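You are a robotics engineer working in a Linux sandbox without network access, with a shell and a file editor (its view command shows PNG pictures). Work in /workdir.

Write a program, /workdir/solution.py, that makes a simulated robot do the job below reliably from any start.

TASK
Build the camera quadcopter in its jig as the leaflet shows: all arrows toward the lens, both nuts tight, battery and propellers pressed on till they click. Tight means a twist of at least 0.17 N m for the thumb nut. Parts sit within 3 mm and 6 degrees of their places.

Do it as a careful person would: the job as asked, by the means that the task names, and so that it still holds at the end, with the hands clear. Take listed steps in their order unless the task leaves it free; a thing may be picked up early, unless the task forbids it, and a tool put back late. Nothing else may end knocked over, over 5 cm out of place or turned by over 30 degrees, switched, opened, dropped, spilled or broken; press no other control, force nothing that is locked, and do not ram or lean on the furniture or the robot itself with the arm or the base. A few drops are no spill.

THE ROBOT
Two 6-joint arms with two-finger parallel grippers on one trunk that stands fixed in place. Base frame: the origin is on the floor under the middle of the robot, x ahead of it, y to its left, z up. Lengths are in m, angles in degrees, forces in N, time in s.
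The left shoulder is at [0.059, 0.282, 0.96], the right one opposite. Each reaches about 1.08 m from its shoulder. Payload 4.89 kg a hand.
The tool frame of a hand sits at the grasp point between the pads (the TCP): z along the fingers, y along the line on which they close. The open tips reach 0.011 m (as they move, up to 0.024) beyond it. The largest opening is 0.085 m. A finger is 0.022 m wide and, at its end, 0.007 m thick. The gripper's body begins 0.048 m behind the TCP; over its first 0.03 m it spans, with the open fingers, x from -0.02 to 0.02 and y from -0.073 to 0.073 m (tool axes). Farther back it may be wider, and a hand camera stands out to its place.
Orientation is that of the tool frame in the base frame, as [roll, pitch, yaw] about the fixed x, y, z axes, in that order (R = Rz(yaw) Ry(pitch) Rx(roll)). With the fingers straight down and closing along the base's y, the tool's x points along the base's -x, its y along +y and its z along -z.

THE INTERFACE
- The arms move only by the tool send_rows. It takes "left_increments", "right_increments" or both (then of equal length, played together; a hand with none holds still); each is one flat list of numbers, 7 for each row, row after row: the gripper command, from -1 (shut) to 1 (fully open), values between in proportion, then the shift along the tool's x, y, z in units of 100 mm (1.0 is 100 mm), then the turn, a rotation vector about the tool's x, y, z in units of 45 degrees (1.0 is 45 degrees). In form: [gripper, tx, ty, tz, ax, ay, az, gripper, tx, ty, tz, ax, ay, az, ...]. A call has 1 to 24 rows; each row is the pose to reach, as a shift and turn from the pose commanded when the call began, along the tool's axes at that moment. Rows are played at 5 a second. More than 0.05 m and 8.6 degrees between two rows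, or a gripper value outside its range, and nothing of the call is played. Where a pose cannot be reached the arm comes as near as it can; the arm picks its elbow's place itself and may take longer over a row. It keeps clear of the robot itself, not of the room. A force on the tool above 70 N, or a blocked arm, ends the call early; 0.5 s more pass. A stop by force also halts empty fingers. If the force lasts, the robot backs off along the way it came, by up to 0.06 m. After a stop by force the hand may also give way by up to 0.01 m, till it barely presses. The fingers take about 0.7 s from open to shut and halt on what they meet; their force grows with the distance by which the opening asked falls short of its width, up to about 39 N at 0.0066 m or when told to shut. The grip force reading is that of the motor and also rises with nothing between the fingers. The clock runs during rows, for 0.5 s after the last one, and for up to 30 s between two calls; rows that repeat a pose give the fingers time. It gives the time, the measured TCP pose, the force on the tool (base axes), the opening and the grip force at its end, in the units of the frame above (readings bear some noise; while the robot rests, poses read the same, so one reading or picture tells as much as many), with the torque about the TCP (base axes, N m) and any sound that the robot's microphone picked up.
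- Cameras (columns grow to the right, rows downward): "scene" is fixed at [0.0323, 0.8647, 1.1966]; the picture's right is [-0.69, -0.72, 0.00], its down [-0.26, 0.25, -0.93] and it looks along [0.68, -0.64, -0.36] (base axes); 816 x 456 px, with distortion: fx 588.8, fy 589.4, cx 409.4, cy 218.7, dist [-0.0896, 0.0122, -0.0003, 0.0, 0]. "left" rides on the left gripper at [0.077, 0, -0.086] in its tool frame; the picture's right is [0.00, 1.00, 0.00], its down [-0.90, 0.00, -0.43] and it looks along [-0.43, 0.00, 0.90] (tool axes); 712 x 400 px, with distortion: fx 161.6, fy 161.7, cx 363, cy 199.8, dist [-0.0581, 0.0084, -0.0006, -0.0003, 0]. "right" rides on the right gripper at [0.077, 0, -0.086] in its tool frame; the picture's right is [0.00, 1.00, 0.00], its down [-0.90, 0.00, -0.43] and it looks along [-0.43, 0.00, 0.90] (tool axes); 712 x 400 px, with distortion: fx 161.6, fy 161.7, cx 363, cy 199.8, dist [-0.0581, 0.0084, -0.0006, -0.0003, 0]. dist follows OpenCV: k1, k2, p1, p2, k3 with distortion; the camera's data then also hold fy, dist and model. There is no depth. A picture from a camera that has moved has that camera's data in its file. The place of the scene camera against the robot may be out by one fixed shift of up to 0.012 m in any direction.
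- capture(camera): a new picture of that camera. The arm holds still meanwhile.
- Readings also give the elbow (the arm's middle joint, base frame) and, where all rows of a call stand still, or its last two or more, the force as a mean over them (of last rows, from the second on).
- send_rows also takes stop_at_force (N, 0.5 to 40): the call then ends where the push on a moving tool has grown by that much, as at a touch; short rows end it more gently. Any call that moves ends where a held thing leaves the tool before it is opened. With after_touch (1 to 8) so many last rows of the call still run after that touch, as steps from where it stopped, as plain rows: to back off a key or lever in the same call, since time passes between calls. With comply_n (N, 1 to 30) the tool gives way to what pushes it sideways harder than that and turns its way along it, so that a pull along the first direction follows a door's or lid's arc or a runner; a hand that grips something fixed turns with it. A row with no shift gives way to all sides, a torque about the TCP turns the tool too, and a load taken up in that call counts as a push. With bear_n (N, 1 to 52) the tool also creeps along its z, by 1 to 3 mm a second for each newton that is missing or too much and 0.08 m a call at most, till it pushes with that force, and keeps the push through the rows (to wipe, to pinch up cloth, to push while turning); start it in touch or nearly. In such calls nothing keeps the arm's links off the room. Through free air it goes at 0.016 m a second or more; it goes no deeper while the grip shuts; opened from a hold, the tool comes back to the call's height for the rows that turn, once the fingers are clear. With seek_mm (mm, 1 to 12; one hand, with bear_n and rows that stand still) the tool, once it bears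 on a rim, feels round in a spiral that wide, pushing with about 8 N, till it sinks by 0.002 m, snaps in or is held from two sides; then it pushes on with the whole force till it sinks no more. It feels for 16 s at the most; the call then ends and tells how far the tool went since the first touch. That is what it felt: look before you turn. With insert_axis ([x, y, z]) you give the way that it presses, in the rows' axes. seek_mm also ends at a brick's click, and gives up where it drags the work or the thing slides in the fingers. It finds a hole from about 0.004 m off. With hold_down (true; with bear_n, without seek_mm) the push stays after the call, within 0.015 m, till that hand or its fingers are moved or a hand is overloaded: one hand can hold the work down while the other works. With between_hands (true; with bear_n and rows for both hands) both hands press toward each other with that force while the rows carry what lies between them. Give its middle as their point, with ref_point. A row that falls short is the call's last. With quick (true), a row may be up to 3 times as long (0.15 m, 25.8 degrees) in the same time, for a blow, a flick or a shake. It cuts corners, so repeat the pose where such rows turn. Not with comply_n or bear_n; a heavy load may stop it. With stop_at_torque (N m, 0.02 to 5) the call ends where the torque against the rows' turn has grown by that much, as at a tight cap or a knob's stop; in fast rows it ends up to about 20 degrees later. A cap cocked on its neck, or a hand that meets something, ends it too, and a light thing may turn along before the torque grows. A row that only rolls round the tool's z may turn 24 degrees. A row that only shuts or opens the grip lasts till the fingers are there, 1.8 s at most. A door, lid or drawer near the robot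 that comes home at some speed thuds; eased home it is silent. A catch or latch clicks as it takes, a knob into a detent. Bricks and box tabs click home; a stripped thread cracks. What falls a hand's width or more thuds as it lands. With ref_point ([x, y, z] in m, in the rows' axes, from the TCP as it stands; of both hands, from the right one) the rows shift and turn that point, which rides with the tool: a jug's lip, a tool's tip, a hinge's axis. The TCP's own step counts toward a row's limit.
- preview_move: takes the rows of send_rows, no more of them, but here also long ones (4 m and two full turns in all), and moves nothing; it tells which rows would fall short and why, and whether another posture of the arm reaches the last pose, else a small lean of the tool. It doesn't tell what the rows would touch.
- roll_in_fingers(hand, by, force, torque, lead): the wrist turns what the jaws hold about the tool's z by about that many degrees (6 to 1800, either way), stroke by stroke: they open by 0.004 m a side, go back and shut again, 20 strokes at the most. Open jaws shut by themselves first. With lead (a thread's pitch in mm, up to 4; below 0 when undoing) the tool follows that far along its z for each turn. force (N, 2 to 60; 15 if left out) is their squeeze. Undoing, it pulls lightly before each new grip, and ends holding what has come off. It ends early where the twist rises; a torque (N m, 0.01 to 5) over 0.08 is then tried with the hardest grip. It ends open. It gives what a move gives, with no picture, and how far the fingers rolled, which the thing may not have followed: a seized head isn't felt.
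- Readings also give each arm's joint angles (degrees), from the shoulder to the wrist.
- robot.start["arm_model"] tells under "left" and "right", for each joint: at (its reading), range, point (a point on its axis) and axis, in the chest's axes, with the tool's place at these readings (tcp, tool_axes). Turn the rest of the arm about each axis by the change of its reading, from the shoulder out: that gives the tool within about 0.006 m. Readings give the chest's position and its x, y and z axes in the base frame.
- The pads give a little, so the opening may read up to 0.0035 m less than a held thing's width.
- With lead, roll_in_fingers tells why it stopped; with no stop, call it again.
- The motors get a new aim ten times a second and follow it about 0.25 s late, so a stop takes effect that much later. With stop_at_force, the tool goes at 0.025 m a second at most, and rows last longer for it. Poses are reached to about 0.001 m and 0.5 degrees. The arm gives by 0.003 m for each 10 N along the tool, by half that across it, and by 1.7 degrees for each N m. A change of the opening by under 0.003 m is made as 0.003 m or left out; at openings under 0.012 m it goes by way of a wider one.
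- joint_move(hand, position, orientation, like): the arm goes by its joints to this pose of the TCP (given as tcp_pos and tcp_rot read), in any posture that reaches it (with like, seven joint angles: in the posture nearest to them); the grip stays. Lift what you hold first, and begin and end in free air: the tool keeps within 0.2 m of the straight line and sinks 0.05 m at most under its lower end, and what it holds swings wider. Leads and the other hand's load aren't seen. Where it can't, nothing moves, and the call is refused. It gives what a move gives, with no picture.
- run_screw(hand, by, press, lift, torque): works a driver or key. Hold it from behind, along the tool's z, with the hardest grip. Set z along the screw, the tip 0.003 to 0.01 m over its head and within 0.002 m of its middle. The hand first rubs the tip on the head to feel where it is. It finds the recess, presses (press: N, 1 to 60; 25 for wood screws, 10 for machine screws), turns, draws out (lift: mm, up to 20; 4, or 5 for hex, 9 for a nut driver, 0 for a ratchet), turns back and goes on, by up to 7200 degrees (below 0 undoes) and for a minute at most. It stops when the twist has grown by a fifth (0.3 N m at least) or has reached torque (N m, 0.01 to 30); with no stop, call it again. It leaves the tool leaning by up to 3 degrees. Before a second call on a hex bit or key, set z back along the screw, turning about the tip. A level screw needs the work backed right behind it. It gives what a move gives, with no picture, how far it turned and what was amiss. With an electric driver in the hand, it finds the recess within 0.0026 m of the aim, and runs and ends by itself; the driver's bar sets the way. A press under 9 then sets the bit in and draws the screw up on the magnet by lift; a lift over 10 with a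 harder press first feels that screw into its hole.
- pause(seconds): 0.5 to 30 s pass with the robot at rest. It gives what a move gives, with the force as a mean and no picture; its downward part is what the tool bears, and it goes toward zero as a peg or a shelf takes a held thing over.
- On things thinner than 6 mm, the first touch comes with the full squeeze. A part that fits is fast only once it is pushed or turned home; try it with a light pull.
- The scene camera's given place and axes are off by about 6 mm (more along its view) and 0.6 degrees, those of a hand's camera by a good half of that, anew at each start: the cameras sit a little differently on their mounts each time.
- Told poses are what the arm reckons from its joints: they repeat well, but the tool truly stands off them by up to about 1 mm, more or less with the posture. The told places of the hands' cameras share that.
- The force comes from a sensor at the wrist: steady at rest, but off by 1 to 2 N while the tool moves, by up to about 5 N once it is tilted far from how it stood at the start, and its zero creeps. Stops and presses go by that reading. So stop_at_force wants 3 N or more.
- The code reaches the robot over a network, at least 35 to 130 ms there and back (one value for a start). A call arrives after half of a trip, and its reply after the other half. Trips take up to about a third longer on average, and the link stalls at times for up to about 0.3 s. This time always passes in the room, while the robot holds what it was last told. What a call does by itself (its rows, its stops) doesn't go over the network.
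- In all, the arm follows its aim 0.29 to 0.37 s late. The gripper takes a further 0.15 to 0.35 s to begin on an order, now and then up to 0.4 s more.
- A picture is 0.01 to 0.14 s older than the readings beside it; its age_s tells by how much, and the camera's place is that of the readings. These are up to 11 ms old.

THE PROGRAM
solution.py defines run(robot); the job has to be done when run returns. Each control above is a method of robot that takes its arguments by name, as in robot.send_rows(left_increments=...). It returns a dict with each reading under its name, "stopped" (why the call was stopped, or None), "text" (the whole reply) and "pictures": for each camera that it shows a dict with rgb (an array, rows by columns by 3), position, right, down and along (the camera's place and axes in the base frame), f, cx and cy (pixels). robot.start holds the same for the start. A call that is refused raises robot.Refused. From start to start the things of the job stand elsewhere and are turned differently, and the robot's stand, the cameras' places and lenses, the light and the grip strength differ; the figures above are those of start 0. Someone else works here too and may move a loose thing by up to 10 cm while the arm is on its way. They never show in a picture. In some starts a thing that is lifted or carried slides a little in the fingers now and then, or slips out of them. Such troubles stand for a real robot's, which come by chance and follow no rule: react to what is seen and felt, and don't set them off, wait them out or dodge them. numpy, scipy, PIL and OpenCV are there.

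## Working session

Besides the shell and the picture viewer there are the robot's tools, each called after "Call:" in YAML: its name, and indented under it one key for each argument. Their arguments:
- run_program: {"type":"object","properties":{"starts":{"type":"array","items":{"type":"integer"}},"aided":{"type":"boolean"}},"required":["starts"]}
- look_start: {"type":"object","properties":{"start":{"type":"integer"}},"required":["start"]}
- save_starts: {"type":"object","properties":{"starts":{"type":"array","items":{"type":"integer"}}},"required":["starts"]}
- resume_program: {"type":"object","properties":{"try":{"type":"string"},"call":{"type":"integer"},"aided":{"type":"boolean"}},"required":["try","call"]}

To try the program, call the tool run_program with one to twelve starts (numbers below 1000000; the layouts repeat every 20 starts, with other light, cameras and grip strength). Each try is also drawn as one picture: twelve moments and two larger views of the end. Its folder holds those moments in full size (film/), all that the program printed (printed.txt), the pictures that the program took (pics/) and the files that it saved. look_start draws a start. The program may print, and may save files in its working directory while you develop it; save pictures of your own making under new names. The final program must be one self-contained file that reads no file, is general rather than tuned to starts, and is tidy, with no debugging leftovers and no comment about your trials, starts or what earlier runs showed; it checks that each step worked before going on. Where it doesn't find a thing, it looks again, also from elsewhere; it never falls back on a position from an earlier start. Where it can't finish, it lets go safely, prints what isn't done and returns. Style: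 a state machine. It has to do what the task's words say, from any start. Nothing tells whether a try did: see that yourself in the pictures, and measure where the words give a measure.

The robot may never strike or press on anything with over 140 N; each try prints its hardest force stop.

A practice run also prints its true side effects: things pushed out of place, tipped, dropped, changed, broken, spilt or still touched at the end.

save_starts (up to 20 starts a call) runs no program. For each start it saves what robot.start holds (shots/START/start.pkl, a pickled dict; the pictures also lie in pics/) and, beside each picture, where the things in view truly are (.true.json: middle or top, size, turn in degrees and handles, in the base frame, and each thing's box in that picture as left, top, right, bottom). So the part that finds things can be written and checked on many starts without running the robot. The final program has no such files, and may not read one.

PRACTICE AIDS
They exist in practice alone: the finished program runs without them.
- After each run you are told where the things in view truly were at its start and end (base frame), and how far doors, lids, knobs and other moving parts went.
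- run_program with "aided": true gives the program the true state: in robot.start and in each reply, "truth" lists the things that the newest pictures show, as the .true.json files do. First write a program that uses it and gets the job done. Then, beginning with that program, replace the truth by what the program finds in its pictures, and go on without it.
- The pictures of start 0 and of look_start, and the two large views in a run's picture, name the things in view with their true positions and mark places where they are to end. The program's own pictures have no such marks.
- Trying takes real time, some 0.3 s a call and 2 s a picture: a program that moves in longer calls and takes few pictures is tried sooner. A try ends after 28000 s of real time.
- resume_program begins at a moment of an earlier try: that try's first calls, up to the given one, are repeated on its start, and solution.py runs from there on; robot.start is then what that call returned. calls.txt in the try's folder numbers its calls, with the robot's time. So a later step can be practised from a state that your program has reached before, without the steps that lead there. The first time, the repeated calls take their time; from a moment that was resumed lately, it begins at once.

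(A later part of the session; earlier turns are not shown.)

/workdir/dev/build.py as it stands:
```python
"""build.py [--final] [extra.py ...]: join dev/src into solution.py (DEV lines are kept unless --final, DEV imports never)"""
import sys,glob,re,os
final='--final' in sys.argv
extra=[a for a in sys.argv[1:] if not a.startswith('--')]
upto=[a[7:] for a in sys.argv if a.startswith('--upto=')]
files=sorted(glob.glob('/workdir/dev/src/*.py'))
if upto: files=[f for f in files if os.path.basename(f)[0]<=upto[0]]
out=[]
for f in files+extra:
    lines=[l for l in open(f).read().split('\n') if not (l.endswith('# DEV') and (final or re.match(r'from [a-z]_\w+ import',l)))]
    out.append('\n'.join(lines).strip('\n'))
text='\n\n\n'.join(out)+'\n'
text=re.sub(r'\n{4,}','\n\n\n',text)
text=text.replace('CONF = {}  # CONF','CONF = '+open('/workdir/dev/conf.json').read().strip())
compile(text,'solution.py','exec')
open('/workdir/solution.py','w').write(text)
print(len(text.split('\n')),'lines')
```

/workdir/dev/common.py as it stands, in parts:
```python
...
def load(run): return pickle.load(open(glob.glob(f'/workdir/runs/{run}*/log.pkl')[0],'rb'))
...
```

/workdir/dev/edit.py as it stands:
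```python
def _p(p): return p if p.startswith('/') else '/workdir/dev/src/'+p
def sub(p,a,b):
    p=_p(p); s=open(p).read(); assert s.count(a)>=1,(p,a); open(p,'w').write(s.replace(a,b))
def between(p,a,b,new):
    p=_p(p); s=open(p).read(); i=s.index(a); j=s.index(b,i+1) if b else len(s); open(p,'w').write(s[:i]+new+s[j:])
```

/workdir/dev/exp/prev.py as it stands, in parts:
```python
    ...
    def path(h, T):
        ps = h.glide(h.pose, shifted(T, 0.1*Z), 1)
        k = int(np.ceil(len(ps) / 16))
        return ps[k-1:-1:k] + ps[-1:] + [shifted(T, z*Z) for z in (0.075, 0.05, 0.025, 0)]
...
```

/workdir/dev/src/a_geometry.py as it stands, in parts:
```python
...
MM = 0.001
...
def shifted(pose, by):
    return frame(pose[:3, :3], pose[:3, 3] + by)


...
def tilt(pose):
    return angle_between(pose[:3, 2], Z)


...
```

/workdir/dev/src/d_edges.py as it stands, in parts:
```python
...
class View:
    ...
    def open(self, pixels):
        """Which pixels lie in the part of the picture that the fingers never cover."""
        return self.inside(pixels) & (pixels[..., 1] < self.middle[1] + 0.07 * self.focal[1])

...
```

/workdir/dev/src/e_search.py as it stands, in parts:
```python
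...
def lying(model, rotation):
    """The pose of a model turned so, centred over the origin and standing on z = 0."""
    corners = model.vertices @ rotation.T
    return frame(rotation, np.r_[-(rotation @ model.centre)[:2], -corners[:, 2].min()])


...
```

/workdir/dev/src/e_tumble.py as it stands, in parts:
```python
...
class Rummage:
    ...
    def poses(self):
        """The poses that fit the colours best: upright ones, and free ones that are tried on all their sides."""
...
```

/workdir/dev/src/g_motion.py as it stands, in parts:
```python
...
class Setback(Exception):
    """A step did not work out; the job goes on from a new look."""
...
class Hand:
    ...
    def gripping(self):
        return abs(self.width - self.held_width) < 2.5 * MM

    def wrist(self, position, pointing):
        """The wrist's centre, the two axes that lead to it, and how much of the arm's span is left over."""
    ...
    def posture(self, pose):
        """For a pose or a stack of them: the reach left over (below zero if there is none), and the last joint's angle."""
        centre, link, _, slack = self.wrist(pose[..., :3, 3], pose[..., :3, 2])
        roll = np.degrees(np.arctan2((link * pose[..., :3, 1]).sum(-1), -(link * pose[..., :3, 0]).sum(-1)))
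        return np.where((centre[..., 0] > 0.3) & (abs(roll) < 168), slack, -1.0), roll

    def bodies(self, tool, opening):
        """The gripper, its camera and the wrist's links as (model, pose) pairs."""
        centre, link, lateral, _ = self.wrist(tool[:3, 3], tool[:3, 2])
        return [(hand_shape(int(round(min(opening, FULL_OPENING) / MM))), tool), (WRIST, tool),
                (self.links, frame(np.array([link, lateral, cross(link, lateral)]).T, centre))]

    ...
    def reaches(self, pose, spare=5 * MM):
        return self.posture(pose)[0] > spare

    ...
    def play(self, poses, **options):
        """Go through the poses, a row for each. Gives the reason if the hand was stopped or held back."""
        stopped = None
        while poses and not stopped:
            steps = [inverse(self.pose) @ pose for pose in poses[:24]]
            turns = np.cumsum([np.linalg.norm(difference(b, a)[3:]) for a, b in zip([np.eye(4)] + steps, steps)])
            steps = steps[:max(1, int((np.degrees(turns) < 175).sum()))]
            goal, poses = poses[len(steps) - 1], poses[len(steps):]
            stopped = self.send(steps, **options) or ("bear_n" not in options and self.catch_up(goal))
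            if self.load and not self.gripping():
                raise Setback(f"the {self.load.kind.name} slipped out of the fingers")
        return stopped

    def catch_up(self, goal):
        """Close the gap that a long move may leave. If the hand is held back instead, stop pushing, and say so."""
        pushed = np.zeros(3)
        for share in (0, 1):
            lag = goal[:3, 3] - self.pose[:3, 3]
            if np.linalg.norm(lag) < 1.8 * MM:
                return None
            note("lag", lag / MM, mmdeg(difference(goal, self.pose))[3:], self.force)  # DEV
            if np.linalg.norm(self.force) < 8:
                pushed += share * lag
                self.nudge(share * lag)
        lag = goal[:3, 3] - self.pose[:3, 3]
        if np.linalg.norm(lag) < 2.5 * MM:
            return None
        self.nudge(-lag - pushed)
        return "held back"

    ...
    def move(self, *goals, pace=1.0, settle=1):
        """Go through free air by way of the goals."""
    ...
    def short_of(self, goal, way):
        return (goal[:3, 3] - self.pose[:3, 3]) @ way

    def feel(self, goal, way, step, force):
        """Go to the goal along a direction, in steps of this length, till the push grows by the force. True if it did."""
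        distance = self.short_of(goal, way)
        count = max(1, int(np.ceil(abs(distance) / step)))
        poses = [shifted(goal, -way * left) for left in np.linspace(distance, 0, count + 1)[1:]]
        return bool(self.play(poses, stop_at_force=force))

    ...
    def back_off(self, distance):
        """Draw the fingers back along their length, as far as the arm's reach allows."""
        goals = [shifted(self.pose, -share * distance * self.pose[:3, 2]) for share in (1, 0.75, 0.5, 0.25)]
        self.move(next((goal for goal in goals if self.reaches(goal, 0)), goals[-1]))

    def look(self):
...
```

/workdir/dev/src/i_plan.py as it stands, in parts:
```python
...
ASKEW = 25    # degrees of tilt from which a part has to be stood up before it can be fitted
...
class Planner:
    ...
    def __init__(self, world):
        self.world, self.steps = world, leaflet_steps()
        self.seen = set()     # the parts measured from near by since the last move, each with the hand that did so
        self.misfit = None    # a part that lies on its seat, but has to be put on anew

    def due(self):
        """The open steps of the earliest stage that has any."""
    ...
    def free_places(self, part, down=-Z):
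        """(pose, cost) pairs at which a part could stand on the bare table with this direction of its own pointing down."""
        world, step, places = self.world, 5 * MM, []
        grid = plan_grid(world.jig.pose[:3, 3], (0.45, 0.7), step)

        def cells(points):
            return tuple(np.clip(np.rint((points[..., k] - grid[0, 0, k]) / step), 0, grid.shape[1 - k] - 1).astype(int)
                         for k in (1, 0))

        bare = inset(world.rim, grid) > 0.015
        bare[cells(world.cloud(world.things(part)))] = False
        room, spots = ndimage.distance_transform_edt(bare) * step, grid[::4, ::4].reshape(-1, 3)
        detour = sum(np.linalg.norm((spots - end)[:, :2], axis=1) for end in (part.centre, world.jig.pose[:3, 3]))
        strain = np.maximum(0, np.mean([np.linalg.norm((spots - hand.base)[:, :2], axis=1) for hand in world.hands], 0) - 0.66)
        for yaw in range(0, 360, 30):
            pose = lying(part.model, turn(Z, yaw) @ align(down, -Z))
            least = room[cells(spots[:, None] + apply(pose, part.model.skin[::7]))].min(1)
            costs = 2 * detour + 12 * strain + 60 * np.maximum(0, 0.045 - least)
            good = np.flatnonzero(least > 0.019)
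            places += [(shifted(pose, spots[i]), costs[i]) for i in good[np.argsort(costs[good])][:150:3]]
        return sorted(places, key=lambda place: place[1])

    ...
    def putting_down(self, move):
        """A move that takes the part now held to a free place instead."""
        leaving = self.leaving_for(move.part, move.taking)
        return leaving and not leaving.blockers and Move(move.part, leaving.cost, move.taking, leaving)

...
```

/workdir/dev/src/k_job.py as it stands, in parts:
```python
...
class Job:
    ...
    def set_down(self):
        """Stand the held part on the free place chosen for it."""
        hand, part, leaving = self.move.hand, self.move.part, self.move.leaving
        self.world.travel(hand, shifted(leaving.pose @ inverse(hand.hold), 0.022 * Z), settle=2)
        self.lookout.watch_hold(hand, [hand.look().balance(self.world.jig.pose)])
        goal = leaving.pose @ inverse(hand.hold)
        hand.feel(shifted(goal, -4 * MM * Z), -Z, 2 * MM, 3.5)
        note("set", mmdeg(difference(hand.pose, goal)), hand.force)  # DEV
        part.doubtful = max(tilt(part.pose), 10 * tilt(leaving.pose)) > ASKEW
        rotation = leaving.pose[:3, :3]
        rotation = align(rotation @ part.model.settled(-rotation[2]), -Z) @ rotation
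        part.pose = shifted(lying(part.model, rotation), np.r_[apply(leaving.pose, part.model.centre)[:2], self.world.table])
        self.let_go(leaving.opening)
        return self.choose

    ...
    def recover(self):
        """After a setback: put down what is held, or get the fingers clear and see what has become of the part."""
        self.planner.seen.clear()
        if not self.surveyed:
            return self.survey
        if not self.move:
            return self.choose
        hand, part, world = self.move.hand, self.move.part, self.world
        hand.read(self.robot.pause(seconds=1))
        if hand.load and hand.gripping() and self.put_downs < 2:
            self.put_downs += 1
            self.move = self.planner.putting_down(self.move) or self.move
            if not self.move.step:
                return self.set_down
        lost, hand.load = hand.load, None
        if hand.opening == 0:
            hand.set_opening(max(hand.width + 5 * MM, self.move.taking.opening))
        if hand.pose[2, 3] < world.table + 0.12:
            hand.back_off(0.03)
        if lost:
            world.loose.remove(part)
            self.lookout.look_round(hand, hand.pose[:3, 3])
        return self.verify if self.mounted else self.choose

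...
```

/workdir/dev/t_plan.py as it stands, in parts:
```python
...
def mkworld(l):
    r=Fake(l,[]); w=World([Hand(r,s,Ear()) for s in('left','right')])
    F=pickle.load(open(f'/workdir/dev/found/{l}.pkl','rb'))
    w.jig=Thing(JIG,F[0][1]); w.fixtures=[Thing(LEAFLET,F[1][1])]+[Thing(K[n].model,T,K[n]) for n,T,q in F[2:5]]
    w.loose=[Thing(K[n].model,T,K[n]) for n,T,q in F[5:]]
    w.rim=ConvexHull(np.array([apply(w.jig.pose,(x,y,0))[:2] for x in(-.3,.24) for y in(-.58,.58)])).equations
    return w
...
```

```bash
cd /workdir && cat runs/0[23]*/printed.txt | grep -i "setback" | sed -E 's/(motor arm|clamp plate|speed controller|flight controller|flight camera|spacer sleeve|top deck|thumb nut|battery|green propeller|orange propeller)/P/' | sort | uniq -c | sort -rn | cut -c1-200; cat dev/src/j_look.py
```

```text
     24 Setback in aim: the P slipped out of the fingers
     10 Setback in take: the P slipped out of the fingers
     10 Setback in insert: the P does not go onto its seat
      6 Setback in recover: the right hand did not get where it was sent (held back)
      2 Setback in survey: there is no clear way for the left hand
      2 Setback in set_down: the right hand did not get where it was sent (held back)
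      2 Setback in set_down: the P slipped out of the fingers
      2 Setback in insert: the P slipped out of the fingers
      2 Setback in audit: the P is no longer on its seat
      1 Setback in verify: the P has not gone home on its seat
      1 Setback in take: the fingers met something on their way to the P
      1 Setback in take: the fingers did not close on the P as they should
      1 Setback in survey: there is no clear way for the right hand
      1 Setback in aim: row 1 steps farther than a row can; nothing moved
from i_plan import *  # DEV


# ---------------------------------------------------------------- looking round

SLIDING = (np.array([1, 0.3, 2]) * MM, (0.2, 3, 0.3))


def facing(direction):
    """Fingers down, with the camera looking along this direction."""
    return turn(Z, np.degrees(np.arctan2(direction[1], direction[0]))) @ DOWN


def upright(tool):
    """The nearest rotation to the tool's with the fingers no more than 20 degrees from straight down."""
    lean = 180 - tilt(tool)
    return tool[:3, :3] if lean < 20 else turn(np.cross(tool[:3, 2], -Z), lean - 20) @ tool[:3, :3]


class Lookout:
    """Takes pictures with the hands' cameras and keeps the world up to date with them."""

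    def __init__(self, world, planner):
        self.world, self.planner = world, planner

    def find_jig(self):
        for ahead, lean in ((0.65, 12), (0.75, 20), (0.55, 5)):
            views = []
            for hand in sorted(self.world.hands, key=lambda hand: hand.pose[1, 3] * hand.outward):
                hand.move(frame(turn(Y, -lean) @ DOWN, (ahead, 0.19 * hand.outward, 1.02)), pace=2)
                views.append(hand.look())
            pose, match = find_jig(views)
            if match > 0.45:
                self.world.jig, self.world.fixtures = Thing(JIG, pose), [Thing(UNSEEN, pose)]
                return True
        return False

    def circle_jig(self, hand):
        """Views of the jig from several sides."""
        centre, views = self.world.jig.pose[:3, 3], []
        radial = unit((centre - hand.base) * [1, 1, 0])
        for yaw, short, height, lean in ((-80, 0.05, 0.17, 0), (0, 0.15, 0.15, 25), (0, 0.04, 0.19, 0),
                                         (70, 0.1, 0.17, 15), (140, 0.03, 0.16, 0)):
            ahead = turn(Z, yaw * hand.outward) @ radial
            views += self.world.observe(hand, centre, centre - short * ahead + height * Z,
                                        turn(np.cross(ahead, Z), lean) @ facing(ahead), 0.07)
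        return views

    def sweep(self, hand, shift=0.0):
        """Views of the hand's half of the table."""
        views = []
        for row, aside in enumerate((0.44, 0.27, 0.09)):
            for ahead in (-0.17, -0.01, 0.15)[::-1 if row % 2 else 1]:
                spot = self.world.jig.pose[:3, 3] + (ahead + shift / 2, (aside + shift) * hand.outward, 0)
                views += self.world.observe(hand, spot, spot + 0.2 * Z, facing(X), 0.06)
        return views

    def touch_table(self, hand, views):
        """The table's height, felt at a bare spot near the jig."""
        world = self.world
        plan = Plan(views, world.jig.pose[:3, 3], (0.22, 0.4), 5 * MM)
        spots = plan.grid[ndimage.distance_transform_edt(np.pad(plan.layer("table", 0) > 0.6, 1))[1:-1, 1:-1] * plan.step > 0.034]
        spots = spots[np.argsort(np.linalg.norm(spots - world.jig.pose[:3, 3] + 0.1 * X, axis=1))]
        for spot in spots[::10][:4]:
            hand.opening = 22 * MM
            tool = frame(facing(spot - hand.base), spot + tip_reach(hand.opening) * Z)
            if hand.reaches(shifted(tool, 0.07 * Z)):
                world.travel(hand, shifted(tool, 0.05 * Z))
                touched = (hand.feel(shifted(tool, 4 * MM * Z), -Z, 5 * MM, 4)
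                           or hand.feel(shifted(tool, -5 * MM * Z), -Z, 0.5 * MM, 3))
                note("touch", hand.side, (hand.pose[:3, 3] - tool[:3, 3]) / MM, hand.force, hand.width / MM)  # DEV
                height = hand.pose[2, 3] - tip_reach(hand.width)
                hand.move(shifted(tool, 0.05 * Z))
                if touched and abs(height - world.table) < 3 * MM:
                    return height
        return world.table

    def calibrate(self, hand, first):
        """Learn how the hand's camera sits. Gives the views taken, which cover the hand's half of the table."""
        world, agreed = self.world, self.world.jig.pose
        close = self.circle_jig(hand)
        world.jig.pose, hand.mount, match = calibrate(close, agreed, hand.mount, 10 * MM)
        note("calibrated", hand.side, world.jig.pose[:3, 3] / MM, mmdeg(difference(hand.mount, np.eye(4))), match)  # DEV
        if match < 0.35:
            world.jig.pose, hand.mount = agreed, np.eye(4)
            raise Setback(f"the {hand.side} camera does not show the jig as it should")
        views = close + self.sweep(hand)
        felt = shifted(world.jig.pose, (self.touch_table(hand, views) - world.table) * Z)
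        felt, hand.mount, match = calibrate(close, felt, hand.mount, 0.003 * MM)
        note("felt", hand.side, felt[:3, 3] / MM, mmdeg(difference(hand.mount, np.eye(4))), match)  # DEV
        world.jig.pose = frame(turn(Z, heading(felt)), felt[:3, 3]) if first else agreed
        hand.bias = world.jig.pose[:3, 3] - felt[:3, 3]
        hand.pose = shifted(hand.pose, hand.bias)
        for view in views:
            view.tool, view.screens = shifted(view.tool, hand.bias), [(model, shifted(pose, hand.bias)) for model, pose in view.screens]
            view.remount(hand.mount)
        return views

    def map_table(self, views):
        """Find the table's rim, the leaflet and the trays."""
        world = self.world
        plan = Plan(views, apply(world.jig.pose, (-0.03, 0, 0)), (0.29, 0.63), 5 * MM)
        world.rim = plan.tabletop()
        pose, match = find_leaflet(views, world.jig.pose)
        world.fixtures = [Thing(LEAFLET, pose)] if match > 0.35 else world.fixtures
        for kind in TRAYS:
            world.fixtures += search(kind, 1, plan, world.things(), world.rim)
        for rest in (tray for tray in world.fixtures if tray.kind is REST):
            showing = best_views(views, rest.centre, 6)
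            rest.pose = max((rest.pose @ frame(turn(Z, yaw)) for yaw in SQUARE),
                            key=lambda pose: support([Outline(view, RAILS, pose).measure(2) for view in showing], 1.2))

    def missing(self, kind):
        return kind.count - sum(thing.kind is kind for thing in self.world.things())

    def seats(self, kind):
        """Poses at which a part of this kind would stand on a seat that is due, or be caught on its guides."""
        return [shifted(step.place(self.world), share * step.entry * Z)
                for step in self.planner.due() if step.kind is kind for share in (0, 0.4, 0.75)]

    def nearest_hand(self, point):
        return min(self.world.hands, key=lambda hand: np.linalg.norm(hand.base - point) + 0.1 * np.linalg.norm(hand.pose[:3, 3] - point))

    def scan_table(self, views, undisturbed=False):
        """Find the missing parts in views of the whole table; for those that don't stand upright, follow up their colours."""
        world = self.world
        plan = Plan(views, apply(world.jig.pose, (-0.03, 0, 0)), (0.27, 0.6))
        for kind in filter(self.missing, PARTS):
            for thing in search(kind, self.missing(kind), plan, world.things(), world.rim):
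                thing.doubtful = not undisturbed or tilt(thing.pose) > ASKEW
                world.loose += [thing] * (thing.quality > PLAUSIBLE)
        for kind in filter(self.missing, PARTS):
            for spot in [*plan.clues(kind, [thing for thing in world.things() if thing.kind not in TRAYS], world.rim), world.jig.pose[:3, 3]]:
                if self.missing(kind):
                    self.look_round(self.nearest_hand(spot), spot)

    def find_parts(self, views, centre, half):
        """Add to the world those missing parts that the views show round a point: first the upright, then the others."""
        world, plan, hints = self.world, Plan(views, centre, half), {}
        for kind in filter(self.missing, PARTS):
            found = search(kind, self.missing(kind), plan, world.things(), world.rim)
            hints[kind] = [thing.pose for thing in found] + self.seats(kind)
            for thing in found:
                thing.doubtful = True
                world.loose += [thing] * (thing.quality > SURE)
        for kind in PARTS:
            for _ in range(self.missing(kind)):
                thing = Rummage(kind, views, world.things(), centre, half, world.rim).best(hints[kind])
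                if not thing:
                    break
                thing.doubtful = True
                world.loose.append(thing)

    def close_views(self, hand, part, like, count, height=0.125):
        views, size = [], min(part.model.radius, 0.04)
        for ahead, aside in ((0.015, 0.03), (0.04, -0.03), (-0.005, -0.01), (0.02, -0.11), (0.02, 0.11))[:count]:
            eye = part.centre + like @ (ahead, aside, 0) + height * Z
            views += self.world.observe(hand, part.centre, eye, like, size, 0.14)
        return views

    def examine(self, part):
        """Look at a part from several sides to learn which way up it lies. It is forgotten if it isn't there."""
        world, part.doubtful = self.world, False
        hand = self.nearest_hand(part.centre)
        views = self.close_views(hand, part, facing(part.centre - hand.base), 5, 0.14)
        if len(views) > 1:
            centre, half = np.r_[part.centre[:2], world.table], 1.5 * part.model.radius + 0.03
            found = Rummage(part.kind, views, world.things(part), centre, half, world.rim).best([part.pose] + self.seats(part.kind))
            if found:
                part.pose, part.quality = found.pose, found.quality
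                note("examined", part.kind.name, part.centre / MM, tilt(part.pose), part.quality, len(views))  # DEV
                show(views, part.model, part.pose, screens_near(part, world.things()))  # DEV
            else:
                world.loose.remove(part)
                self.look_round(hand, part.centre)

    def remeasure(self, part, views):
        """Bring a loose part's pose up to date. False if the views don't show it there."""
        world = self.world
        others = world.things(part)
        tried = [refine(Thing(part.model, part.pose @ lookalike, part.kind), views, others, world.table, (7, 5, 3, 2, 1.5), 1)
                 for lookalike in part.kind.lookalikes]
        best = max(tried, key=lambda thing: thing.quality)
        note("remeasure", part.kind.name, len(views), [round(t.quality, 2) for t in tried], mmdeg(difference(best.pose, part.pose)), tilt(best.pose))  # DEV
        shown = best.quality > np.clip(0.8 * part.quality, DOUBTFUL, PLAUSIBLE)
        if shown:
            note("grounded", hover(best, others, world.table) / MM)  # DEV
            part.pose, part.quality = grounded(best, others, world.table).pose, best.quality
        return shown

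    def inspect(self, hand, part, like):
        """Measure a loose part and its neighbours from near by. False, and the part forgotten, if it is not there."""
        world = self.world
        views = self.close_views(hand, part, like, 2 if tilt(part.pose) < 1 else 3)
        if not views:
            raise Setback(f"the {hand.side} camera can't get near the {part.kind.name}")
        if not self.remeasure(part, views):
            world.loose.remove(part)
            self.look_round(hand, part.centre)
            return False
        show(views, part.model, part.pose, screens_near(part, world.things()))  # DEV
        for other in world.loose:
            near = other is not part and other.gap(part.centre[None])[0] < 0.045
            if near and len(best_views(views, other.centre, 2)) == 2:
                self.remeasure(other, views)
        return True

    def look_round(self, hand, centre):
        """Look for missing parts in the surroundings of a point."""
        world, views, centre = self.world, [], np.r_[centre[:2], self.world.table]
        like = facing(centre - hand.base)
        height = 0.24 if np.linalg.norm(centre - world.jig.pose[:3, 3]) < 0.2 else 0.2
        for i, j in CORNERS:
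            spot = centre + like @ (0.06 * i, 0.06 * j, 0)
            views += world.observe(hand, spot, spot + height * Z, like, 0.06)
        self.find_parts(views, centre, 0.17)

    def look_everywhere(self, shift):
        """Search the whole table for the parts that are missing, or no longer where they were."""
        world, views = self.world, []
        for hand in world.hands:
            views += self.sweep(hand, shift)
        for part in list(world.loose):
            showing = best_views(views, part.centre, 5)
            if len(showing) > 1 and not self.remeasure(part, showing):
                world.loose.remove(part)
        self.scan_table(views)

    def learn_hold(self, hand, level):
        """See how the part just gripped sits in the fingers, and how it looks there."""
        model, view = hand.load.model, hand.look().balance(self.world.jig.pose)
        spread = (np.array([0.15, 0.3, 0.1]) * MM, (0.1, 0.1, 0.5)) if level else (np.array([0.5, 0.3, 0.5]) * MM, (1, 1.5, 1.5))
        nominal = hand.hold  # DEV
        hand.hold = fit(model, hand.hold, [view.aboard()], (4, 3, 2, 1.5), spread)[0]
        hand.sight, outlines = fit(model, hand.hold, [view.aboard()], (3, 2, 1.5), SLIDING)
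        note("hold", mmdeg(difference(hand.hold @ (m := frame(origin=model.centre)), nominal @ m)), "sight", mmdeg(difference(hand.sight @ m, nominal @ m)), quality(outlines))  # DEV
        show([view], model, view.tool @ hand.hold)  # DEV
        return quality(outlines)

    def watch_hold(self, hand, views):
        """Follow a slide of the held part in the fingers. Gives how far its farthest point has moved."""
        model, aboard = hand.load.model, [view.aboard() for view in views]
        tip = frame(origin=(tip_reach(hand.width) - 4 * MM) * Z)
        slides = [tip @ frame(turn(Y, pitch), drop * MM * Z) @ inverse(tip) for pitch in (0, -12, 12) for drop in (0, 4, 8)]
        fits = [fit(model, slide @ hand.sight, aboard, (4, 3, 2, 1.5), SLIDING) for slide in slides]
        merits = [quality(outlines) * (1 if rank else 1.2) for rank, (_, outlines) in enumerate(fits)]
        sight = fits[np.argmax(merits)][0]
        before, after = (apply(pose, model.vertices) for pose in (hand.sight, sight))
        pixels = np.linalg.norm(aboard[0].project(after) - aboard[0].project(before), axis=1).mean()
        note("slide", mmdeg(difference(sight @ (m := frame(origin=model.centre)), hand.sight @ m)), "px", pixels, np.array(merits))  # DEV
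        show(views[-1:], model, views[-1].tool @ sight)  # DEV
        if pixels < 1:
            return 0.0
        hand.hold, hand.sight = sight @ inverse(hand.sight) @ hand.hold, sight
        return np.linalg.norm(after - before, axis=1).max()

    def views_beside(self, hand, hover):
        """Views of a seat from both sides of a hover over it, past the held part."""
        world, views = self.world, []
        cloud = world.cloud(world.things(hand.load), hover[:3, 3], 0.35)
        for side in sorted((1, -1), key=lambda side: side * hover[:3, 1] @ (hover[:3, 3] - hand.pose[:3, 3])):
            poses = [shifted(hover, unit(hover[:3, 0] * [1, 1, 0]) * -back + hover[:3, 1] * side * aside + rise * Z)
                     for aside, back, rise in itertools.product((0.028, 0.012, 0), (0.035, 0), (0, 0.015, 0.03))]
            pose = next((pose for pose in poses if hand.reaches(pose) and world.clearance(hand, pose, cloud, 6 * MM) > 4 * MM), hover)
            world.travel(hand, pose, settle=2)
            views.append(hand.look().balance(world.jig.pose))
        return views

    def measure_seat(self, step, views, part, pose):
        """How a step's seat has to be moved to agree with views that also show a part, at a pose for each view."""
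        world = self.world
        if step.carrier:
            anchors, model, place = [step.carrier.part], ARM.model, step.carrier.part.pose
        else:
            anchors, place = [world.jig] + [thing for thing in world.seated if thing.kind is not ARM and thing is not part], world.jig.pose
            model = Model([solid.moved(inverse(place) @ thing.pose) for thing in anchors for solid in thing.model.solids])
        screens = screens_near(Thing(model, place), world.things(part, *anchors))
        views = [copy.copy(view) for view in views]
        for view in views:
            view.screens = view.screens + [(part.model, pose(view))]
        seen, outlines = fit(model, place, views, (4, 3, 2, 1.5), (np.array([2, 2, 0.3]) * MM, (0.03, 0.03, 1.5)), screens)
        note("seat", mmdeg(difference(seen @ step.seat, place @ step.seat)), support(outlines))  # DEV
        show(views, model, seen, screens)  # DEV
        return seen @ inverse(place)

    def measure_fit(self, step, views, part, nominal):
        """Where the views show a step's seat and the part that should lie on it, and how well they show the part."""
        seat = self.measure_seat(step, views, part, lambda view: part.pose) @ nominal
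        screens = screens_near(part, self.world.things())
        snug = (0.3 * MM, 0.4)
        trials = [(seat, snug, 1.15), (seat, (3 * MM, 4), 1.0)] + [(seat @ other, snug, 1.07) for other in part.kind.lookalikes[1:]]
        fits = [(*fit(part.model, pose, views, (5, 4, 3, 2, 1.5), spread, screens), favour) for pose, spread, favour in trials]
        pose, outlines, _ = max(fits, key=lambda fitted: fitted[2] * quality(fitted[1]))
        note("verify", mmdeg(difference(pose @ (m := frame(origin=part.model.centre)), seat @ m)), quality(outlines), np.array([quality(f[1]) for f in fits]))  # DEV
        show(views, part.model, pose, screens)  # DEV
        return seat, pose, quality(outlines)

    def measure_swing(self, step, views, part, seat):
        """How far a seat on a motor stands aside of its place in the jig: the arms have play on their pins."""
        place = self.measure_seat(step.carrier, views, part, lambda view: part.pose) @ step.place(self.world)
        note("swing", (inverse(place) @ seat)[:3, 3] / MM)  # DEV
        return place[:3, 1] * (place[:3, 1] @ (seat[:3, 3] - place[:3, 3]))
```

```bash
cd /workdir && grep -i "no clear way\|does not go onto\|met something\|did not close\|gone home" runs/0[23]*/printed.txt | cut -c1-170; f=$(grep -l "no clear way" runs/0[23]*/printed.txt | tail -1); d=$(dirname $f); [ -f $d/log.txt ] && head -20 $d/log.txt | cut -c1-200
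```

```text
runs/020_start137/printed.txt:Setback in survey: there is no clear way for the right hand
runs/020_start137/printed.txt:Setback in survey: there is no clear way for the left hand
runs/020_start137/printed.txt:Setback in survey: there is no clear way for the left hand
runs/021_start145/printed.txt:Setback in verify: the motor arm has not gone home on its seat
runs/021_start146/printed.txt:Setback in insert: the top deck does not go onto its seat
runs/021_start146/printed.txt:Setback in insert: the top deck does not go onto its seat
runs/021_start146/printed.txt:Setback in insert: the top deck does not go onto its seat
runs/021_start146/printed.txt:Setback in insert: the top deck does not go onto its seat
runs/021_start146/printed.txt:Setback in insert: the top deck does not go onto its seat
runs/021_start146/printed.txt:Setback in insert: the top deck does not go onto its seat
runs/021_start146/printed.txt:Setback in insert: the top deck does not go onto its seat
runs/021_start146/printed.txt:Setback in insert: the top deck does not go onto its seat
runs/021_start146/printed.txt:Setback in insert: the top deck does not go onto its seat
runs/021_start146/printed.txt:Setback in insert: the top deck does not go onto its seat
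runs/021_start158/printed.txt:Setback in take: the fingers did not close on the green propeller as they should
runs/024_start171/printed.txt:Setback in take: the fingers met something on their way to the spacer sleeve
== survey t=0 call=0 cpu=1
calibrated left [629.93  99.78 739.99] [ 0.19  2.23  1.93 -0.14  0.15  0.18] 0.61
lag [-1.77  0.08  1.09] [-0.  -0.1  0.3] [ 0.2 -0.6 -0.1]
lag [-1.67  0.18  1.19] [-0.  -0.1  0.3] [ 0.4 -0.7  0.1]
   > 38 send_rows {'stop_at_force': 3} stopped in row 15 (left hand): F
touch left [ 0.57 -0.08 -0.45] [ 0.2 -0.5  0.6] 22.0
felt left [629.96  99.79 739.54] [ 0.2   1.96  2.32 -0.14  0.15  0.18] 0.6
lag [-0.5 -0.9  1.7] [0.34 0.37 0.24] [-0.1 -0.5 -0.1]
lag [-0.5 -0.9  1.7] [0.26 0.44 0.24] [ 0.1 -0.4  0.2]
lag [0.61 0.9  2.44] [0.03 0.14 0.05] [ 0.3 -0.1  0.2]
lag [0.41 1.2  2.24] [0.03 0.14 0.05] [ 0.1 -0.2  0.2]
calibrated right [630.1  100.04 739.55] [ 0.08  1.23 -4.95  0.03 -0.23 -0.16] 0.64
   > 75 send_rows {'stop_at_force': 3} stopped in row 11 (right hand): F
touch right [-0.3   0.26 -0.41] [0.1 0.3 0.6] 21.7
felt right [630.15 100.05 739.13] [ 0.06  1.01 -4.59  0.04 -0.23 -0.15] 0.64
SETBACK there is no clear way for the right hand
== recover t=154 call=90 cpu=72
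== survey t=154 call=90 cpu=72
lag [1.68 0.26 2.08] [-0.29  0.2   0.24] [-0.5 -0.2 -0.8]
lag [1.48 0.06 1.98] [-0.2   0.2   0.16] [-0.7 -0.3 -0.5]
```

```bash
cd /workdir && sed -n 16,60p runs/020_start137/log.txt | cut -c1-180; cat runs/020_start137/printed.txt | cut -c1-200
```

```text
SETBACK there is no clear way for the right hand
== recover t=154 call=90 cpu=72
== survey t=154 call=90 cpu=72
lag [1.68 0.26 2.08] [-0.29  0.2   0.24] [-0.5 -0.2 -0.8]
lag [1.48 0.06 1.98] [-0.2   0.2   0.16] [-0.7 -0.3 -0.5]
calibrated left [630.1   99.86 740.41] [ 0.1   2.55  1.72 -0.11  0.18  0.13] 0.61
   > 128 send_rows {'stop_at_force': 3} stopped in row 13 (left hand): F
touch left [ 0.2  -0.16 -0.87] [ 0.6 -0.1  0.8] 22.0
felt left [630.15  99.87 739.54] [ 0.09  2.01  2.45 -0.14  0.19  0.12] 0.6
lag [-1.7 -0.5 -1.1] [-0.13 -0.29  0.24] [ 0.4 -0.9  0.3]
lag [-1.7 -0.2 -0.9] [-0.19 -0.36  0.24] [ 0.3 -0.6  0.3]
calibrated right [629.89  99.72 739.78] [-0.15  1.09 -4.93  0.03 -0.2  -0.05] 0.64
   > 163 send_rows {'stop_at_force': 3} stopped in row 12 (right hand): F
touch right [-0.08 -0.49  0.08] [0.1 0.4 0.4] 21.7
felt right [629.88  99.72 739.84] [-0.15  1.11 -4.99  0.03 -0.2  -0.05] 0.64
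SETBACK there is no clear way for the left hand
== recover t=328 call=176 cpu=86
== survey t=328 call=176 cpu=86
lag [-0.37  0.26  2.2 ] [ 0.29 -0.2   0.26] [-0.4 -0.8 -0.1]
lag [-0.27  0.36  2.  ] [ 0.2  -0.1   0.34] [ 0.  -0.1 -0.7]
lag [-1.87  0.86 -0.  ] [-0.07  0.07 -0.54] [ 0.5  0.7 -0.6]
lag [-1.97  0.96 -0.1 ] [ 0.01  0.14 -0.54] [-0.1  0.7 -0.6]
calibrated left [630.2   99.77 739.92] [ 0.1   2.21  2.08 -0.15  0.18  0.15] 0.6
   > 216 send_rows {'stop_at_force': 3} stopped in row 13 (left hand): F
touch left [ 0.4   0.53 -0.37] [ 0.5 -0.2  1.3] 22.0
felt left [630.23  99.76 739.54] [ 0.09  2.02  2.4  -0.15  0.19  0.14] 0.6
lag [ 1.8 -0.2  0.7] [-0.07  0.07 -0.06] [ 0.6 -0.4  0.7]
lag [ 1.8 -0.1  0.8] [-0.14 -0.01 -0.06] [ 0.5 -0.6  0.3]
calibrated right [630.23 100.05 739.11] [ 0.06  1.17 -4.87  0.05 -0.24 -0.17] 0.65
   > 251 send_rows {'stop_at_force': 3} stopped in row 13 (right hand): F
touch right [-0.45  0.09  0.03] [ 0.7  0.1 -0.1] 21.7
felt right [630.22 100.05 739.13] [ 0.06  1.15 -4.89  0.04 -0.24 -0.17] 0.65
SETBACK there is no clear way for the left hand
== recover t=488 call=264 cpu=97
== survey t=488 call=264 cpu=97
lag [ 0.89 -0.6   2.08] [-0.  -0.3  0. ] [-0.7 -1.  -0.5]
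lag [ 0.99 -0.4   2.18] [ 0.1  -0.3   0.02] [-0.1 -1.3 -0.9]
calibrated left [630.2   99.81 740.38] [ 0.47  2.49  1.75 -0.15  0.12  0.15] 0.6
   > 302 send_rows {'stop_at_force': 3} stopped in row 15 (left hand): F
touch left [ 0.4   0.29 -0.74] [0.7 0.1 1.4] 22.0
felt left [630.25  99.81 739.64] [ 0.52  2.01  2.37 -0.17  0.12  0.13] 0.59
lag [-1.   0.6 -2. ] [-0.27 -0.16 -0.06] [ 0.4 -0.3  1. ]
lag [-1.1  0.7 -1.9] [-0.06 -0.22  0.04] [0.4 0.2 0.9]
lag [-0.61 -0.48 -2.17] [-0.05  0.08  0.14] [ 0.7 -0.3 -0.3]
lag [-0.81 -0.58 -2.07] [-0.05  0.08  0.14] [ 0.5 -0.4 -0.1]
Setback in survey: there is no clear way for the right hand
Setback in survey: there is no clear way for the left hand
Setback in survey: there is no clear way for the left hand
The quadcopter is built.
real 2819 cpu 134 seated 18
```

```bash
cd /workdir && cp -r dev/src dev/src_bak_1430 && cat > /tmp/e1.py <<'E'
import sys; sys.path[:0]=['/workdir/dev']
from edit import *
g='/workdir/dev/src/g_motion.py'
sub(g,'''        """For a pose or a stack of them: the reach left over (below zero if there is none), and the last joint's angle."""
        centre, link, _, slack = self.wrist(pose[..., :3, 3], pose[..., :3, 2])
        roll = np.degrees(np.arctan2((link * pose[..., :3, 1]).sum(-1), -(link * pose[..., :3, 0]).sum(-1)))
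        return np.where((centre[..., 0] > 0.3) & (abs(roll) < 168), slack, -1.0), roll
''','''        """For a pose or a stack of them: the reach left over (below zero if there is none), and the last joint's angle.

        The wrist also has to stay well ahead of both shoulders, and the hand must not fold back against the forearm.
        """
        centre, link, lateral, slack = self.wrist(pose[..., :3, 3], pose[..., :3, 2])
        roll = np.degrees(np.arctan2((link * pose[..., :3, 1]).sum(-1), -(link * pose[..., :3, 0]).sum(-1)))
        folded = self.outward * (lateral * pose[..., :3, 2]).sum(-1)
        slack = np.minimum.reduce([slack, centre[..., 0] - self.base[0] - 0.32, 0.4 * (0.81 - folded)])
        return np.where(abs(roll) < 168, slack, -1.0), roll
''')
sub(g,'''            goal, poses = poses[len(steps) - 1], poses[len(steps):]
''','''            goal, poses = poses[len(steps) - 1], poses[len(steps) - 1:] if len(steps) < len(poses) else []
''')
sub(g,'''            if np.linalg.norm(self.force) < 8:
                pushed += share * lag
''','''            if np.linalg.norm(self.force) < 8:
                if share * np.linalg.norm(lag) > 12 * MM:
                    return "out of reach"
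                pushed += share * lag
''')
sub(g,'''        """Draw the fingers back along their length, as far as the arm's reach allows."""
        goals = [shifted(self.pose, -share * distance * self.pose[:3, 2]) for share in (1, 0.75, 0.5, 0.25)]
        self.move(next((goal for goal in goals if self.reaches(goal, 0)), goals[-1]))
''','''        """Draw the fingers back along their length as far as the arm's reach allows, or upward if they are held back."""
        goals = [shifted(self.pose, -share * distance * self.pose[:3, 2]) for share in (1, 0.75, 0.5, 0.25)]
        try:
            self.move(next((goal for goal in goals if self.reaches(goal, 0)), goals[-1]))
        except Setback:
            self.feel(shifted(self.pose, distance * Z), Z, 5 * MM, 10)
''')
p='/workdir/dev/src/i_plan.py'
sub(p,'''        self.misfit = None    # a part that lies on its seat, but has to be put on anew
''','''        self.misfit = None    # a part that lies on its seat, but has to be put on anew
        self.shunned = []     # places that seemed free, but where a part could not be put down
''')
sub(p,'''        for yaw in range(0, 360, 30):
            pose = lying(''','''        strain += sum(0.5 * (np.linalg.norm((spots - place)[:, :2], axis=1) < 0.1) for place in self.shunned)
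        for yaw in range(0, 360, 30):
            pose = lying(''')
sub(p,'''        """A move that takes the part now held to a free place instead."""
''','''        """A move that takes the part now held to a free place instead, and to another one if it was bound for one."""
        self.shunned += [] if move.step else [move.leaving.tool[:3, 3]]
''')
k='/workdir/dev/src/k_job.py'
sub(k,'''        part.doubtful = max(tilt(part.pose), 10 * tilt(leaving.pose)) > ASKEW
''','''        high = hand.short_of(goal, -Z) > 4 * MM
        if high and self.put_downs < 2:
            hand.feel(shifted(hand.pose, 0.02 * Z), Z, 5 * MM, 10)
            raise Setback(f"the {part.kind.name} does not get down to the table here")
        part.doubtful = high or max(tilt(part.pose), 10 * tilt(leaving.pose)) > ASKEW
''')
E
python /tmp/e1.py && grep -h "^set " runs/0[23]*/log.txt | awk '{gsub(/[\[\]]/," "); print $4}' | sort -n | awk '{a[NR]=$1} END{print NR, a[1],a[2],a[3],a[int(NR/2)],a[NR-6],a[NR-5],a[NR-4],a[NR-3],a[NR-2],a[NR-1],a[NR]}'
```

```text
73 -2.36 -1.41 -1.17 0.17 1.36 1.37 1.55 1.64 2.73 21.65 49.72
```

```bash
cd /workdir && grep -n -B8 -A14 "^set .* 21.65" runs/0[23]*/log.txt | cut -c1-210; grep -B4 "^set .* 2.73" runs/0[23]*/log.txt | cut -c1-200
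```

```text
runs/033_start189/log.txt-28-choose orange propeller relay right 1.0 0 [0.59 0.03 0.75] [0.52 0.13 0.77] tilts [0. 0. 0. 0.]
runs/033_start189/log.txt-29-== take t=157 call=90 cpu=30
runs/033_start189/log.txt-30-down [0.11 0.17 0.28 0.06 0.25 0.27] [ 0.2 -0.2  0.2]
runs/033_start189/log.txt-31-shut 13.7 14.0 [0.1 0.  1.1] 37.3
runs/033_start189/log.txt-32-hold [-0.07  0.25 -0.03 -0.   -0.01  0.13] sight [ 0.26  0.27 -0.71 -0.01 -0.06  0.16] 0.68
runs/033_start189/log.txt-33-== set_down t=165 call=95 cpu=31
runs/033_start189/log.txt-34-slide [-0.02 -0.01  0.08 -0.01 -0.13  0.02] px 0.04 [0.89 0.73 0.72 0.74 0.73 0.71 0.73 0.73 0.71]
runs/033_start189/log.txt-35-   > 98 send_rows {'stop_at_force': 3.5} stopped in row 3 (right hand): F
runs/033_start189/log.txt:36:set [-0.05 -0.14 21.65 -0.27 -0.06 -0.13] [0.6 0.1 1.3]
runs/033_start189/log.txt-37-== choose t=172 call=100 cpu=31
runs/033_start189/log.txt-38-CHECKPOINT 100 seated 0
runs/033_start189/log.txt-39-choose motor arm fit right 2.66 0 [0.57 0.22 0.76] [ 0.57 -0.11  0.78] tilts [0. 0. 0. 0.]
runs/033_start189/log.txt-40-== inspect t=172 call=100 cpu=31
runs/033_start189/log.txt-41-remeasure motor arm 2 [0.63] [-0.29 -0.46  0.   -0.   -0.   -0.64] 0.0
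runs/033_start189/log.txt-42-grounded -0.0
runs/033_start189/log.txt-43-== choose t=176 call=104 cpu=31
runs/033_start189/log.txt-44-choose motor arm fit right 0.66 0 [0.57 0.22 0.76] [ 0.57 -0.11  0.78] tilts [0. 0. 0. 0.]
runs/033_start189/log.txt-45-== take t=176 call=104 cpu=31
runs/033_start189/log.txt-46-down [-0.26  0.31 -0.36 -0.19 -0.12 -0.14] [ 0.3 -0.3  0.5]
runs/033_start189/log.txt-47-shut 16.0 15.8 [ 0.4 -0.4 -0.1] 38.0
runs/033_start189/log.txt-48-hold [-0.04 -0.02 -0.04  0.01 -0.03  0.56] sight [ 0.5  -0.07 -0.73  0.01 -0.07  0.56] 0.61
runs/033_start189/log.txt-49-== aim t=184 call=109 cpu=31
runs/033_start189/log.txt-50-slide [ 0.1   0.13 -0.08  0.01 -0.05  0.07] px 0.27 [0.67 0.55 0.55 0.34 0.33 0.33 0.33 0.34 0.34]
runs/024_start172/log.txt-hold [ 0.17 -0.1   0.4   1.54 -1.48 -1.44] sight [-0.1  -0.08  0.77  1.6  -3.03 -1.47] 0.7
runs/024_start172/log.txt-== set_down t=1326 call=625 cpu=112
runs/024_start172/log.txt-slide [-0.91  0.02 -0.12 -0.    1.68  0.01] px 0.93 [0.57 0.18 0.18 0.43 0.44 0.21 0.45 0.19 0.16]
runs/024_start172/log.txt-   > 628 send_rows {'stop_at_force': 3.5} stopped in row 13 (left hand): F
runs/024_start172/log.txt:set [ 0.08 -0.21  2.73 -0.05 -0.34 -0.26] [ 0.2  0.5 -2.7]
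```

```bash
cd /workdir && cat > /tmp/e2.py <<'E'
import sys; sys.path[:0]=['/workdir/dev']
from edit import *
k='/workdir/dev/src/k_job.py'
sub(k,'''        if hand.load and hand.gripping() and self.put_downs < 2:
            self.put_downs += 1
            self.move = self.planner.putting_down(self.move) or self.move
            if not self.move.step:
                return self.set_down
''','''        if hand.load and hand.gripping():
            self.put_downs += 1
            elsewhere = self.put_downs < 3 and self.planner.putting_down(self.move)
            if elsewhere:
                self.move = elsewhere
                return self.set_down
            hand.feel(shifted(hand.pose, (world.table - hand.pose[2, 3]) * Z), -Z, 4 * MM, 4)
''')
E
python /tmp/e2.py && cat > /tmp/an4.py <<'E'
import sys; sys.path[:0]=['/workdir/dev']
from t_plan import *
R=sum((pickle.load(open(f'runs/035_start{s}/prev.pkl','rb')) for s in (190,183)),[])
w=mkworld(10); H={h.side:h for h in w.hands}
ok=np.array(['(row' not in r['reply']['text'] for r in R]); mine=np.array([H[r['side']].reaches(r['T'],0) for r in R])
print('robot refuses & I accept',(~ok&mine).sum(),' robot ok & I refuse',(ok&~mine).sum(),len(R))
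E
python /tmp/an4.py; timeout 200 python dev/t_fuzz.py runs/033_start190/ck339.pkl & timeout 500 python dev/t_plan.py 0 3 10 17 | cut -c1-330; wait
```

```text
robot refuses & I accept 0  robot ok & I refuse 386 3000
0 4s/1  [gre] [cla] mot:7p12 spe:3p12 [spa] fli:2p12
3 1s/0 
10 1s/0  [spa] fli:2p12
17 3s/2  [thu] [cla] [ora]
(False, 8.955888986587524, ' [fliT179>0]', 11)
```

```bash
cd /workdir && echo '{"stop":8,"resume":"/workdir/runs/033_start190/ck339.pkl"}' > dev/conf.json && python dev/build.py dev/exp/harness.py
```

```text
2663 lines
```

Call:
resume_program:
  try: "033_start190"
  call: 339

```text
start 190: the program ran to its end; ended at 636 s after 53 calls; force stops 0; side effects: none; picture: runs/036_start190/film.png
truly, at the start (base frame, m): motor arm middle [0.521, 0.035, 0.762], turned 12.0 degrees; motor arm middle [0.547, 0.287, 0.762], turned 28.0 degrees; motor arm middle [0.529, 0.412, 0.762], turned 7.0 degrees; motor arm middle [0.65, 0.486, 0.762], turned 75.0 degrees; clamp plate middle [0.737, -0.273, 0.752], turned 18.0 degrees; speed controller middle [0.567, -0.366, 0.744], turned -32.0 degrees; flight controller middle [0.889, -0.179, 0.744], turned -69.0 degrees; flight camera middle [0.547, 0.195, 0.751], turned -169.0 degrees; spacer sleeve middle [0.561, -0.35, 0.762], turned 22.0 degrees; spacer sleeve middle [0.626, -0.053, 0.753], turned -84.0 degrees; top deck middle [0.726, -0.162, 0.758], turned -90.0 degrees; green propeller middle [0.764, 0.534, 0.746], turned 107.0 degrees; orange propeller middle [0.689, 0.209, 0.748], turned -164.0 degrees; green propeller middle [0.797, 0.349, 0.749], turned 10.0 degrees; orange propeller middle [0.727, -0.024, 0.749], turned 107.0 degrees; thumb nut middle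 [0.502, -0.047, 0.747], turned 142.0 degrees
truly, at the end (base frame, m): motor arm middle [0.728, 0.151, 0.78], turned 48.0 degrees; motor arm middle [0.729, 0.051, 0.78], turned -45.0 degrees; motor arm middle [0.631, 0.051, 0.78], turned -135.0 degrees; motor arm middle [0.63, 0.15, 0.78], turned 135.0 degrees; clamp plate middle [0.668, 0.1, 0.78], turned -90.0 degrees; speed controller middle [0.679, 0.1, 0.777], turned -90.0 degrees; flight controller middle [0.68, 0.1, 0.786], turned -90.0 degrees; flight camera middle [0.609, 0.101, 0.783], turned -90.0 degrees; spacer sleeve middle [0.53, -0.26, 0.753], turned 26.0 degrees; spacer sleeve middle [0.626, -0.053, 0.753], turned -84.0 degrees; top deck middle [0.726, -0.162, 0.758], turned -90.0 degrees; green propeller middle [0.764, 0.534, 0.746], turned 107.0 degrees; orange propeller middle [0.689, 0.209, 0.748], turned -164.0 degrees; green propeller middle [0.797, 0.349, 0.749], turned 10.0 degrees; orange propeller middle [0.727, -0.024, 0.749], turned 107.0 degrees; thumb nut middle [0.502, -0.047, 0.747], turned 142.0 degrees
real 88 cpu 19 seated 8
```

```bash
cd /workdir && echo '{"stop":99}' > dev/conf.json && python dev/build.py dev/exp/harness.py && cat dev/sum.py
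```

```text
2663 lines
"""sum.py RUN...: the unusual lines of each log"""
import sys,glob,re,numpy as np
def nums(l): return [float(x) for x in re.findall(r'-?\d+\.?\d*(?:e[-+]?\d+)?',l)]
for pat in [a for a in sys.argv[1:] if a[0]!='-']:
  for d in sorted(glob.glob(f'/workdir/runs/{pat}*')):
    try: L=open(d+'/log.txt').read().split('\n')
    except Exception: print(d,'no log'); continue
    out=[]; part=''; call=0; t=0
    for i,l in enumerate(L):
        w=l.split(' ')[0]
        if w=='==': t,call=nums(l)[0],int(nums(l)[1]); st=l.split()[1]
        if w=='choose': part=' '.join(l.split()[1:3])[:9]
        tag=f'{call}:{part}:'
        if w=='==' and st=='take' and 'relay' in L[i-1]: out.append(tag+'relay')
        if w=='SETBACK' or 'Traceback' in l or 'Error' in l: out.append(tag+'!!'+l[8:].replace('the ','').replace('did not get where it was sent','NOTTHERE')[:70] if w=='SETBACK' else l)
        if w=='examined': out.append(tag+l[:60])
        if w=='choose' and max(nums(l.split('tilts')[1])[:2])>12: out.append(tag+'tilts'+l.split('tilts')[1])
        if w=='==' and st in('search','press'): out.append(tag+st.upper())
        if w=='found':
            n=len(re.findall(r'\(',l)); q=min(nums(l) or [0])
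            if n!=18 or q<.45: out.append(f'found {n} minq {q}')
        if w=='sought': out.append(tag+'seek%+.0f>%+.0f(%.1f)'%(nums([x for x in L[:i] if x.startswith('felt')][-1])[2],nums(l)[2],np.hypot(*nums(l)[:2])))
        if w=='first': out.append(tag+'first%+.1f>%+.1f'%(nums(l)[2],nums(next(x for x in L[i:] if x.startswith(('felt','SETB'))))[2]))
        if w=='==' and st=='regrip': out.append(tag+'REGRIP')
        if w=='remeasure':
            q=max(nums(l.split('[')[1])); o=nums(l.split('[')[2])
            if q<.5 or np.linalg.norm(o[:3])>5: out.append(tag+f'remeas {l.split()[1]} q{q} d{np.linalg.norm(o[:3]):.0f}')
        if w=='slide' and nums(l.split('px')[1])[0]>.7: out.append(tag+'slide'+l[5:].split('px')[0]+'px%.1f'%nums(l.split('px')[1])[0])
        if w=='verify':
            o=nums(l)
            if np.hypot(*o[:2])>1.8 or abs(o[2])>2 or np.abs(o[3:6]).max()>4 or o[6]<.33: out.append(tag+'verify'+str(np.round(o[:6],1).tolist()+o[6:]))
        if w=='hold' and nums(l)[-1]<.35: out.append(tag+'holdq%.2f'%nums(l)[-1])
        if 'thud' in l or 'crack' in l: out.append(tag+'THUD')
    print(d.split('/')[-1],f't={t:.0f} calls={call}',' | '.join(out))
```

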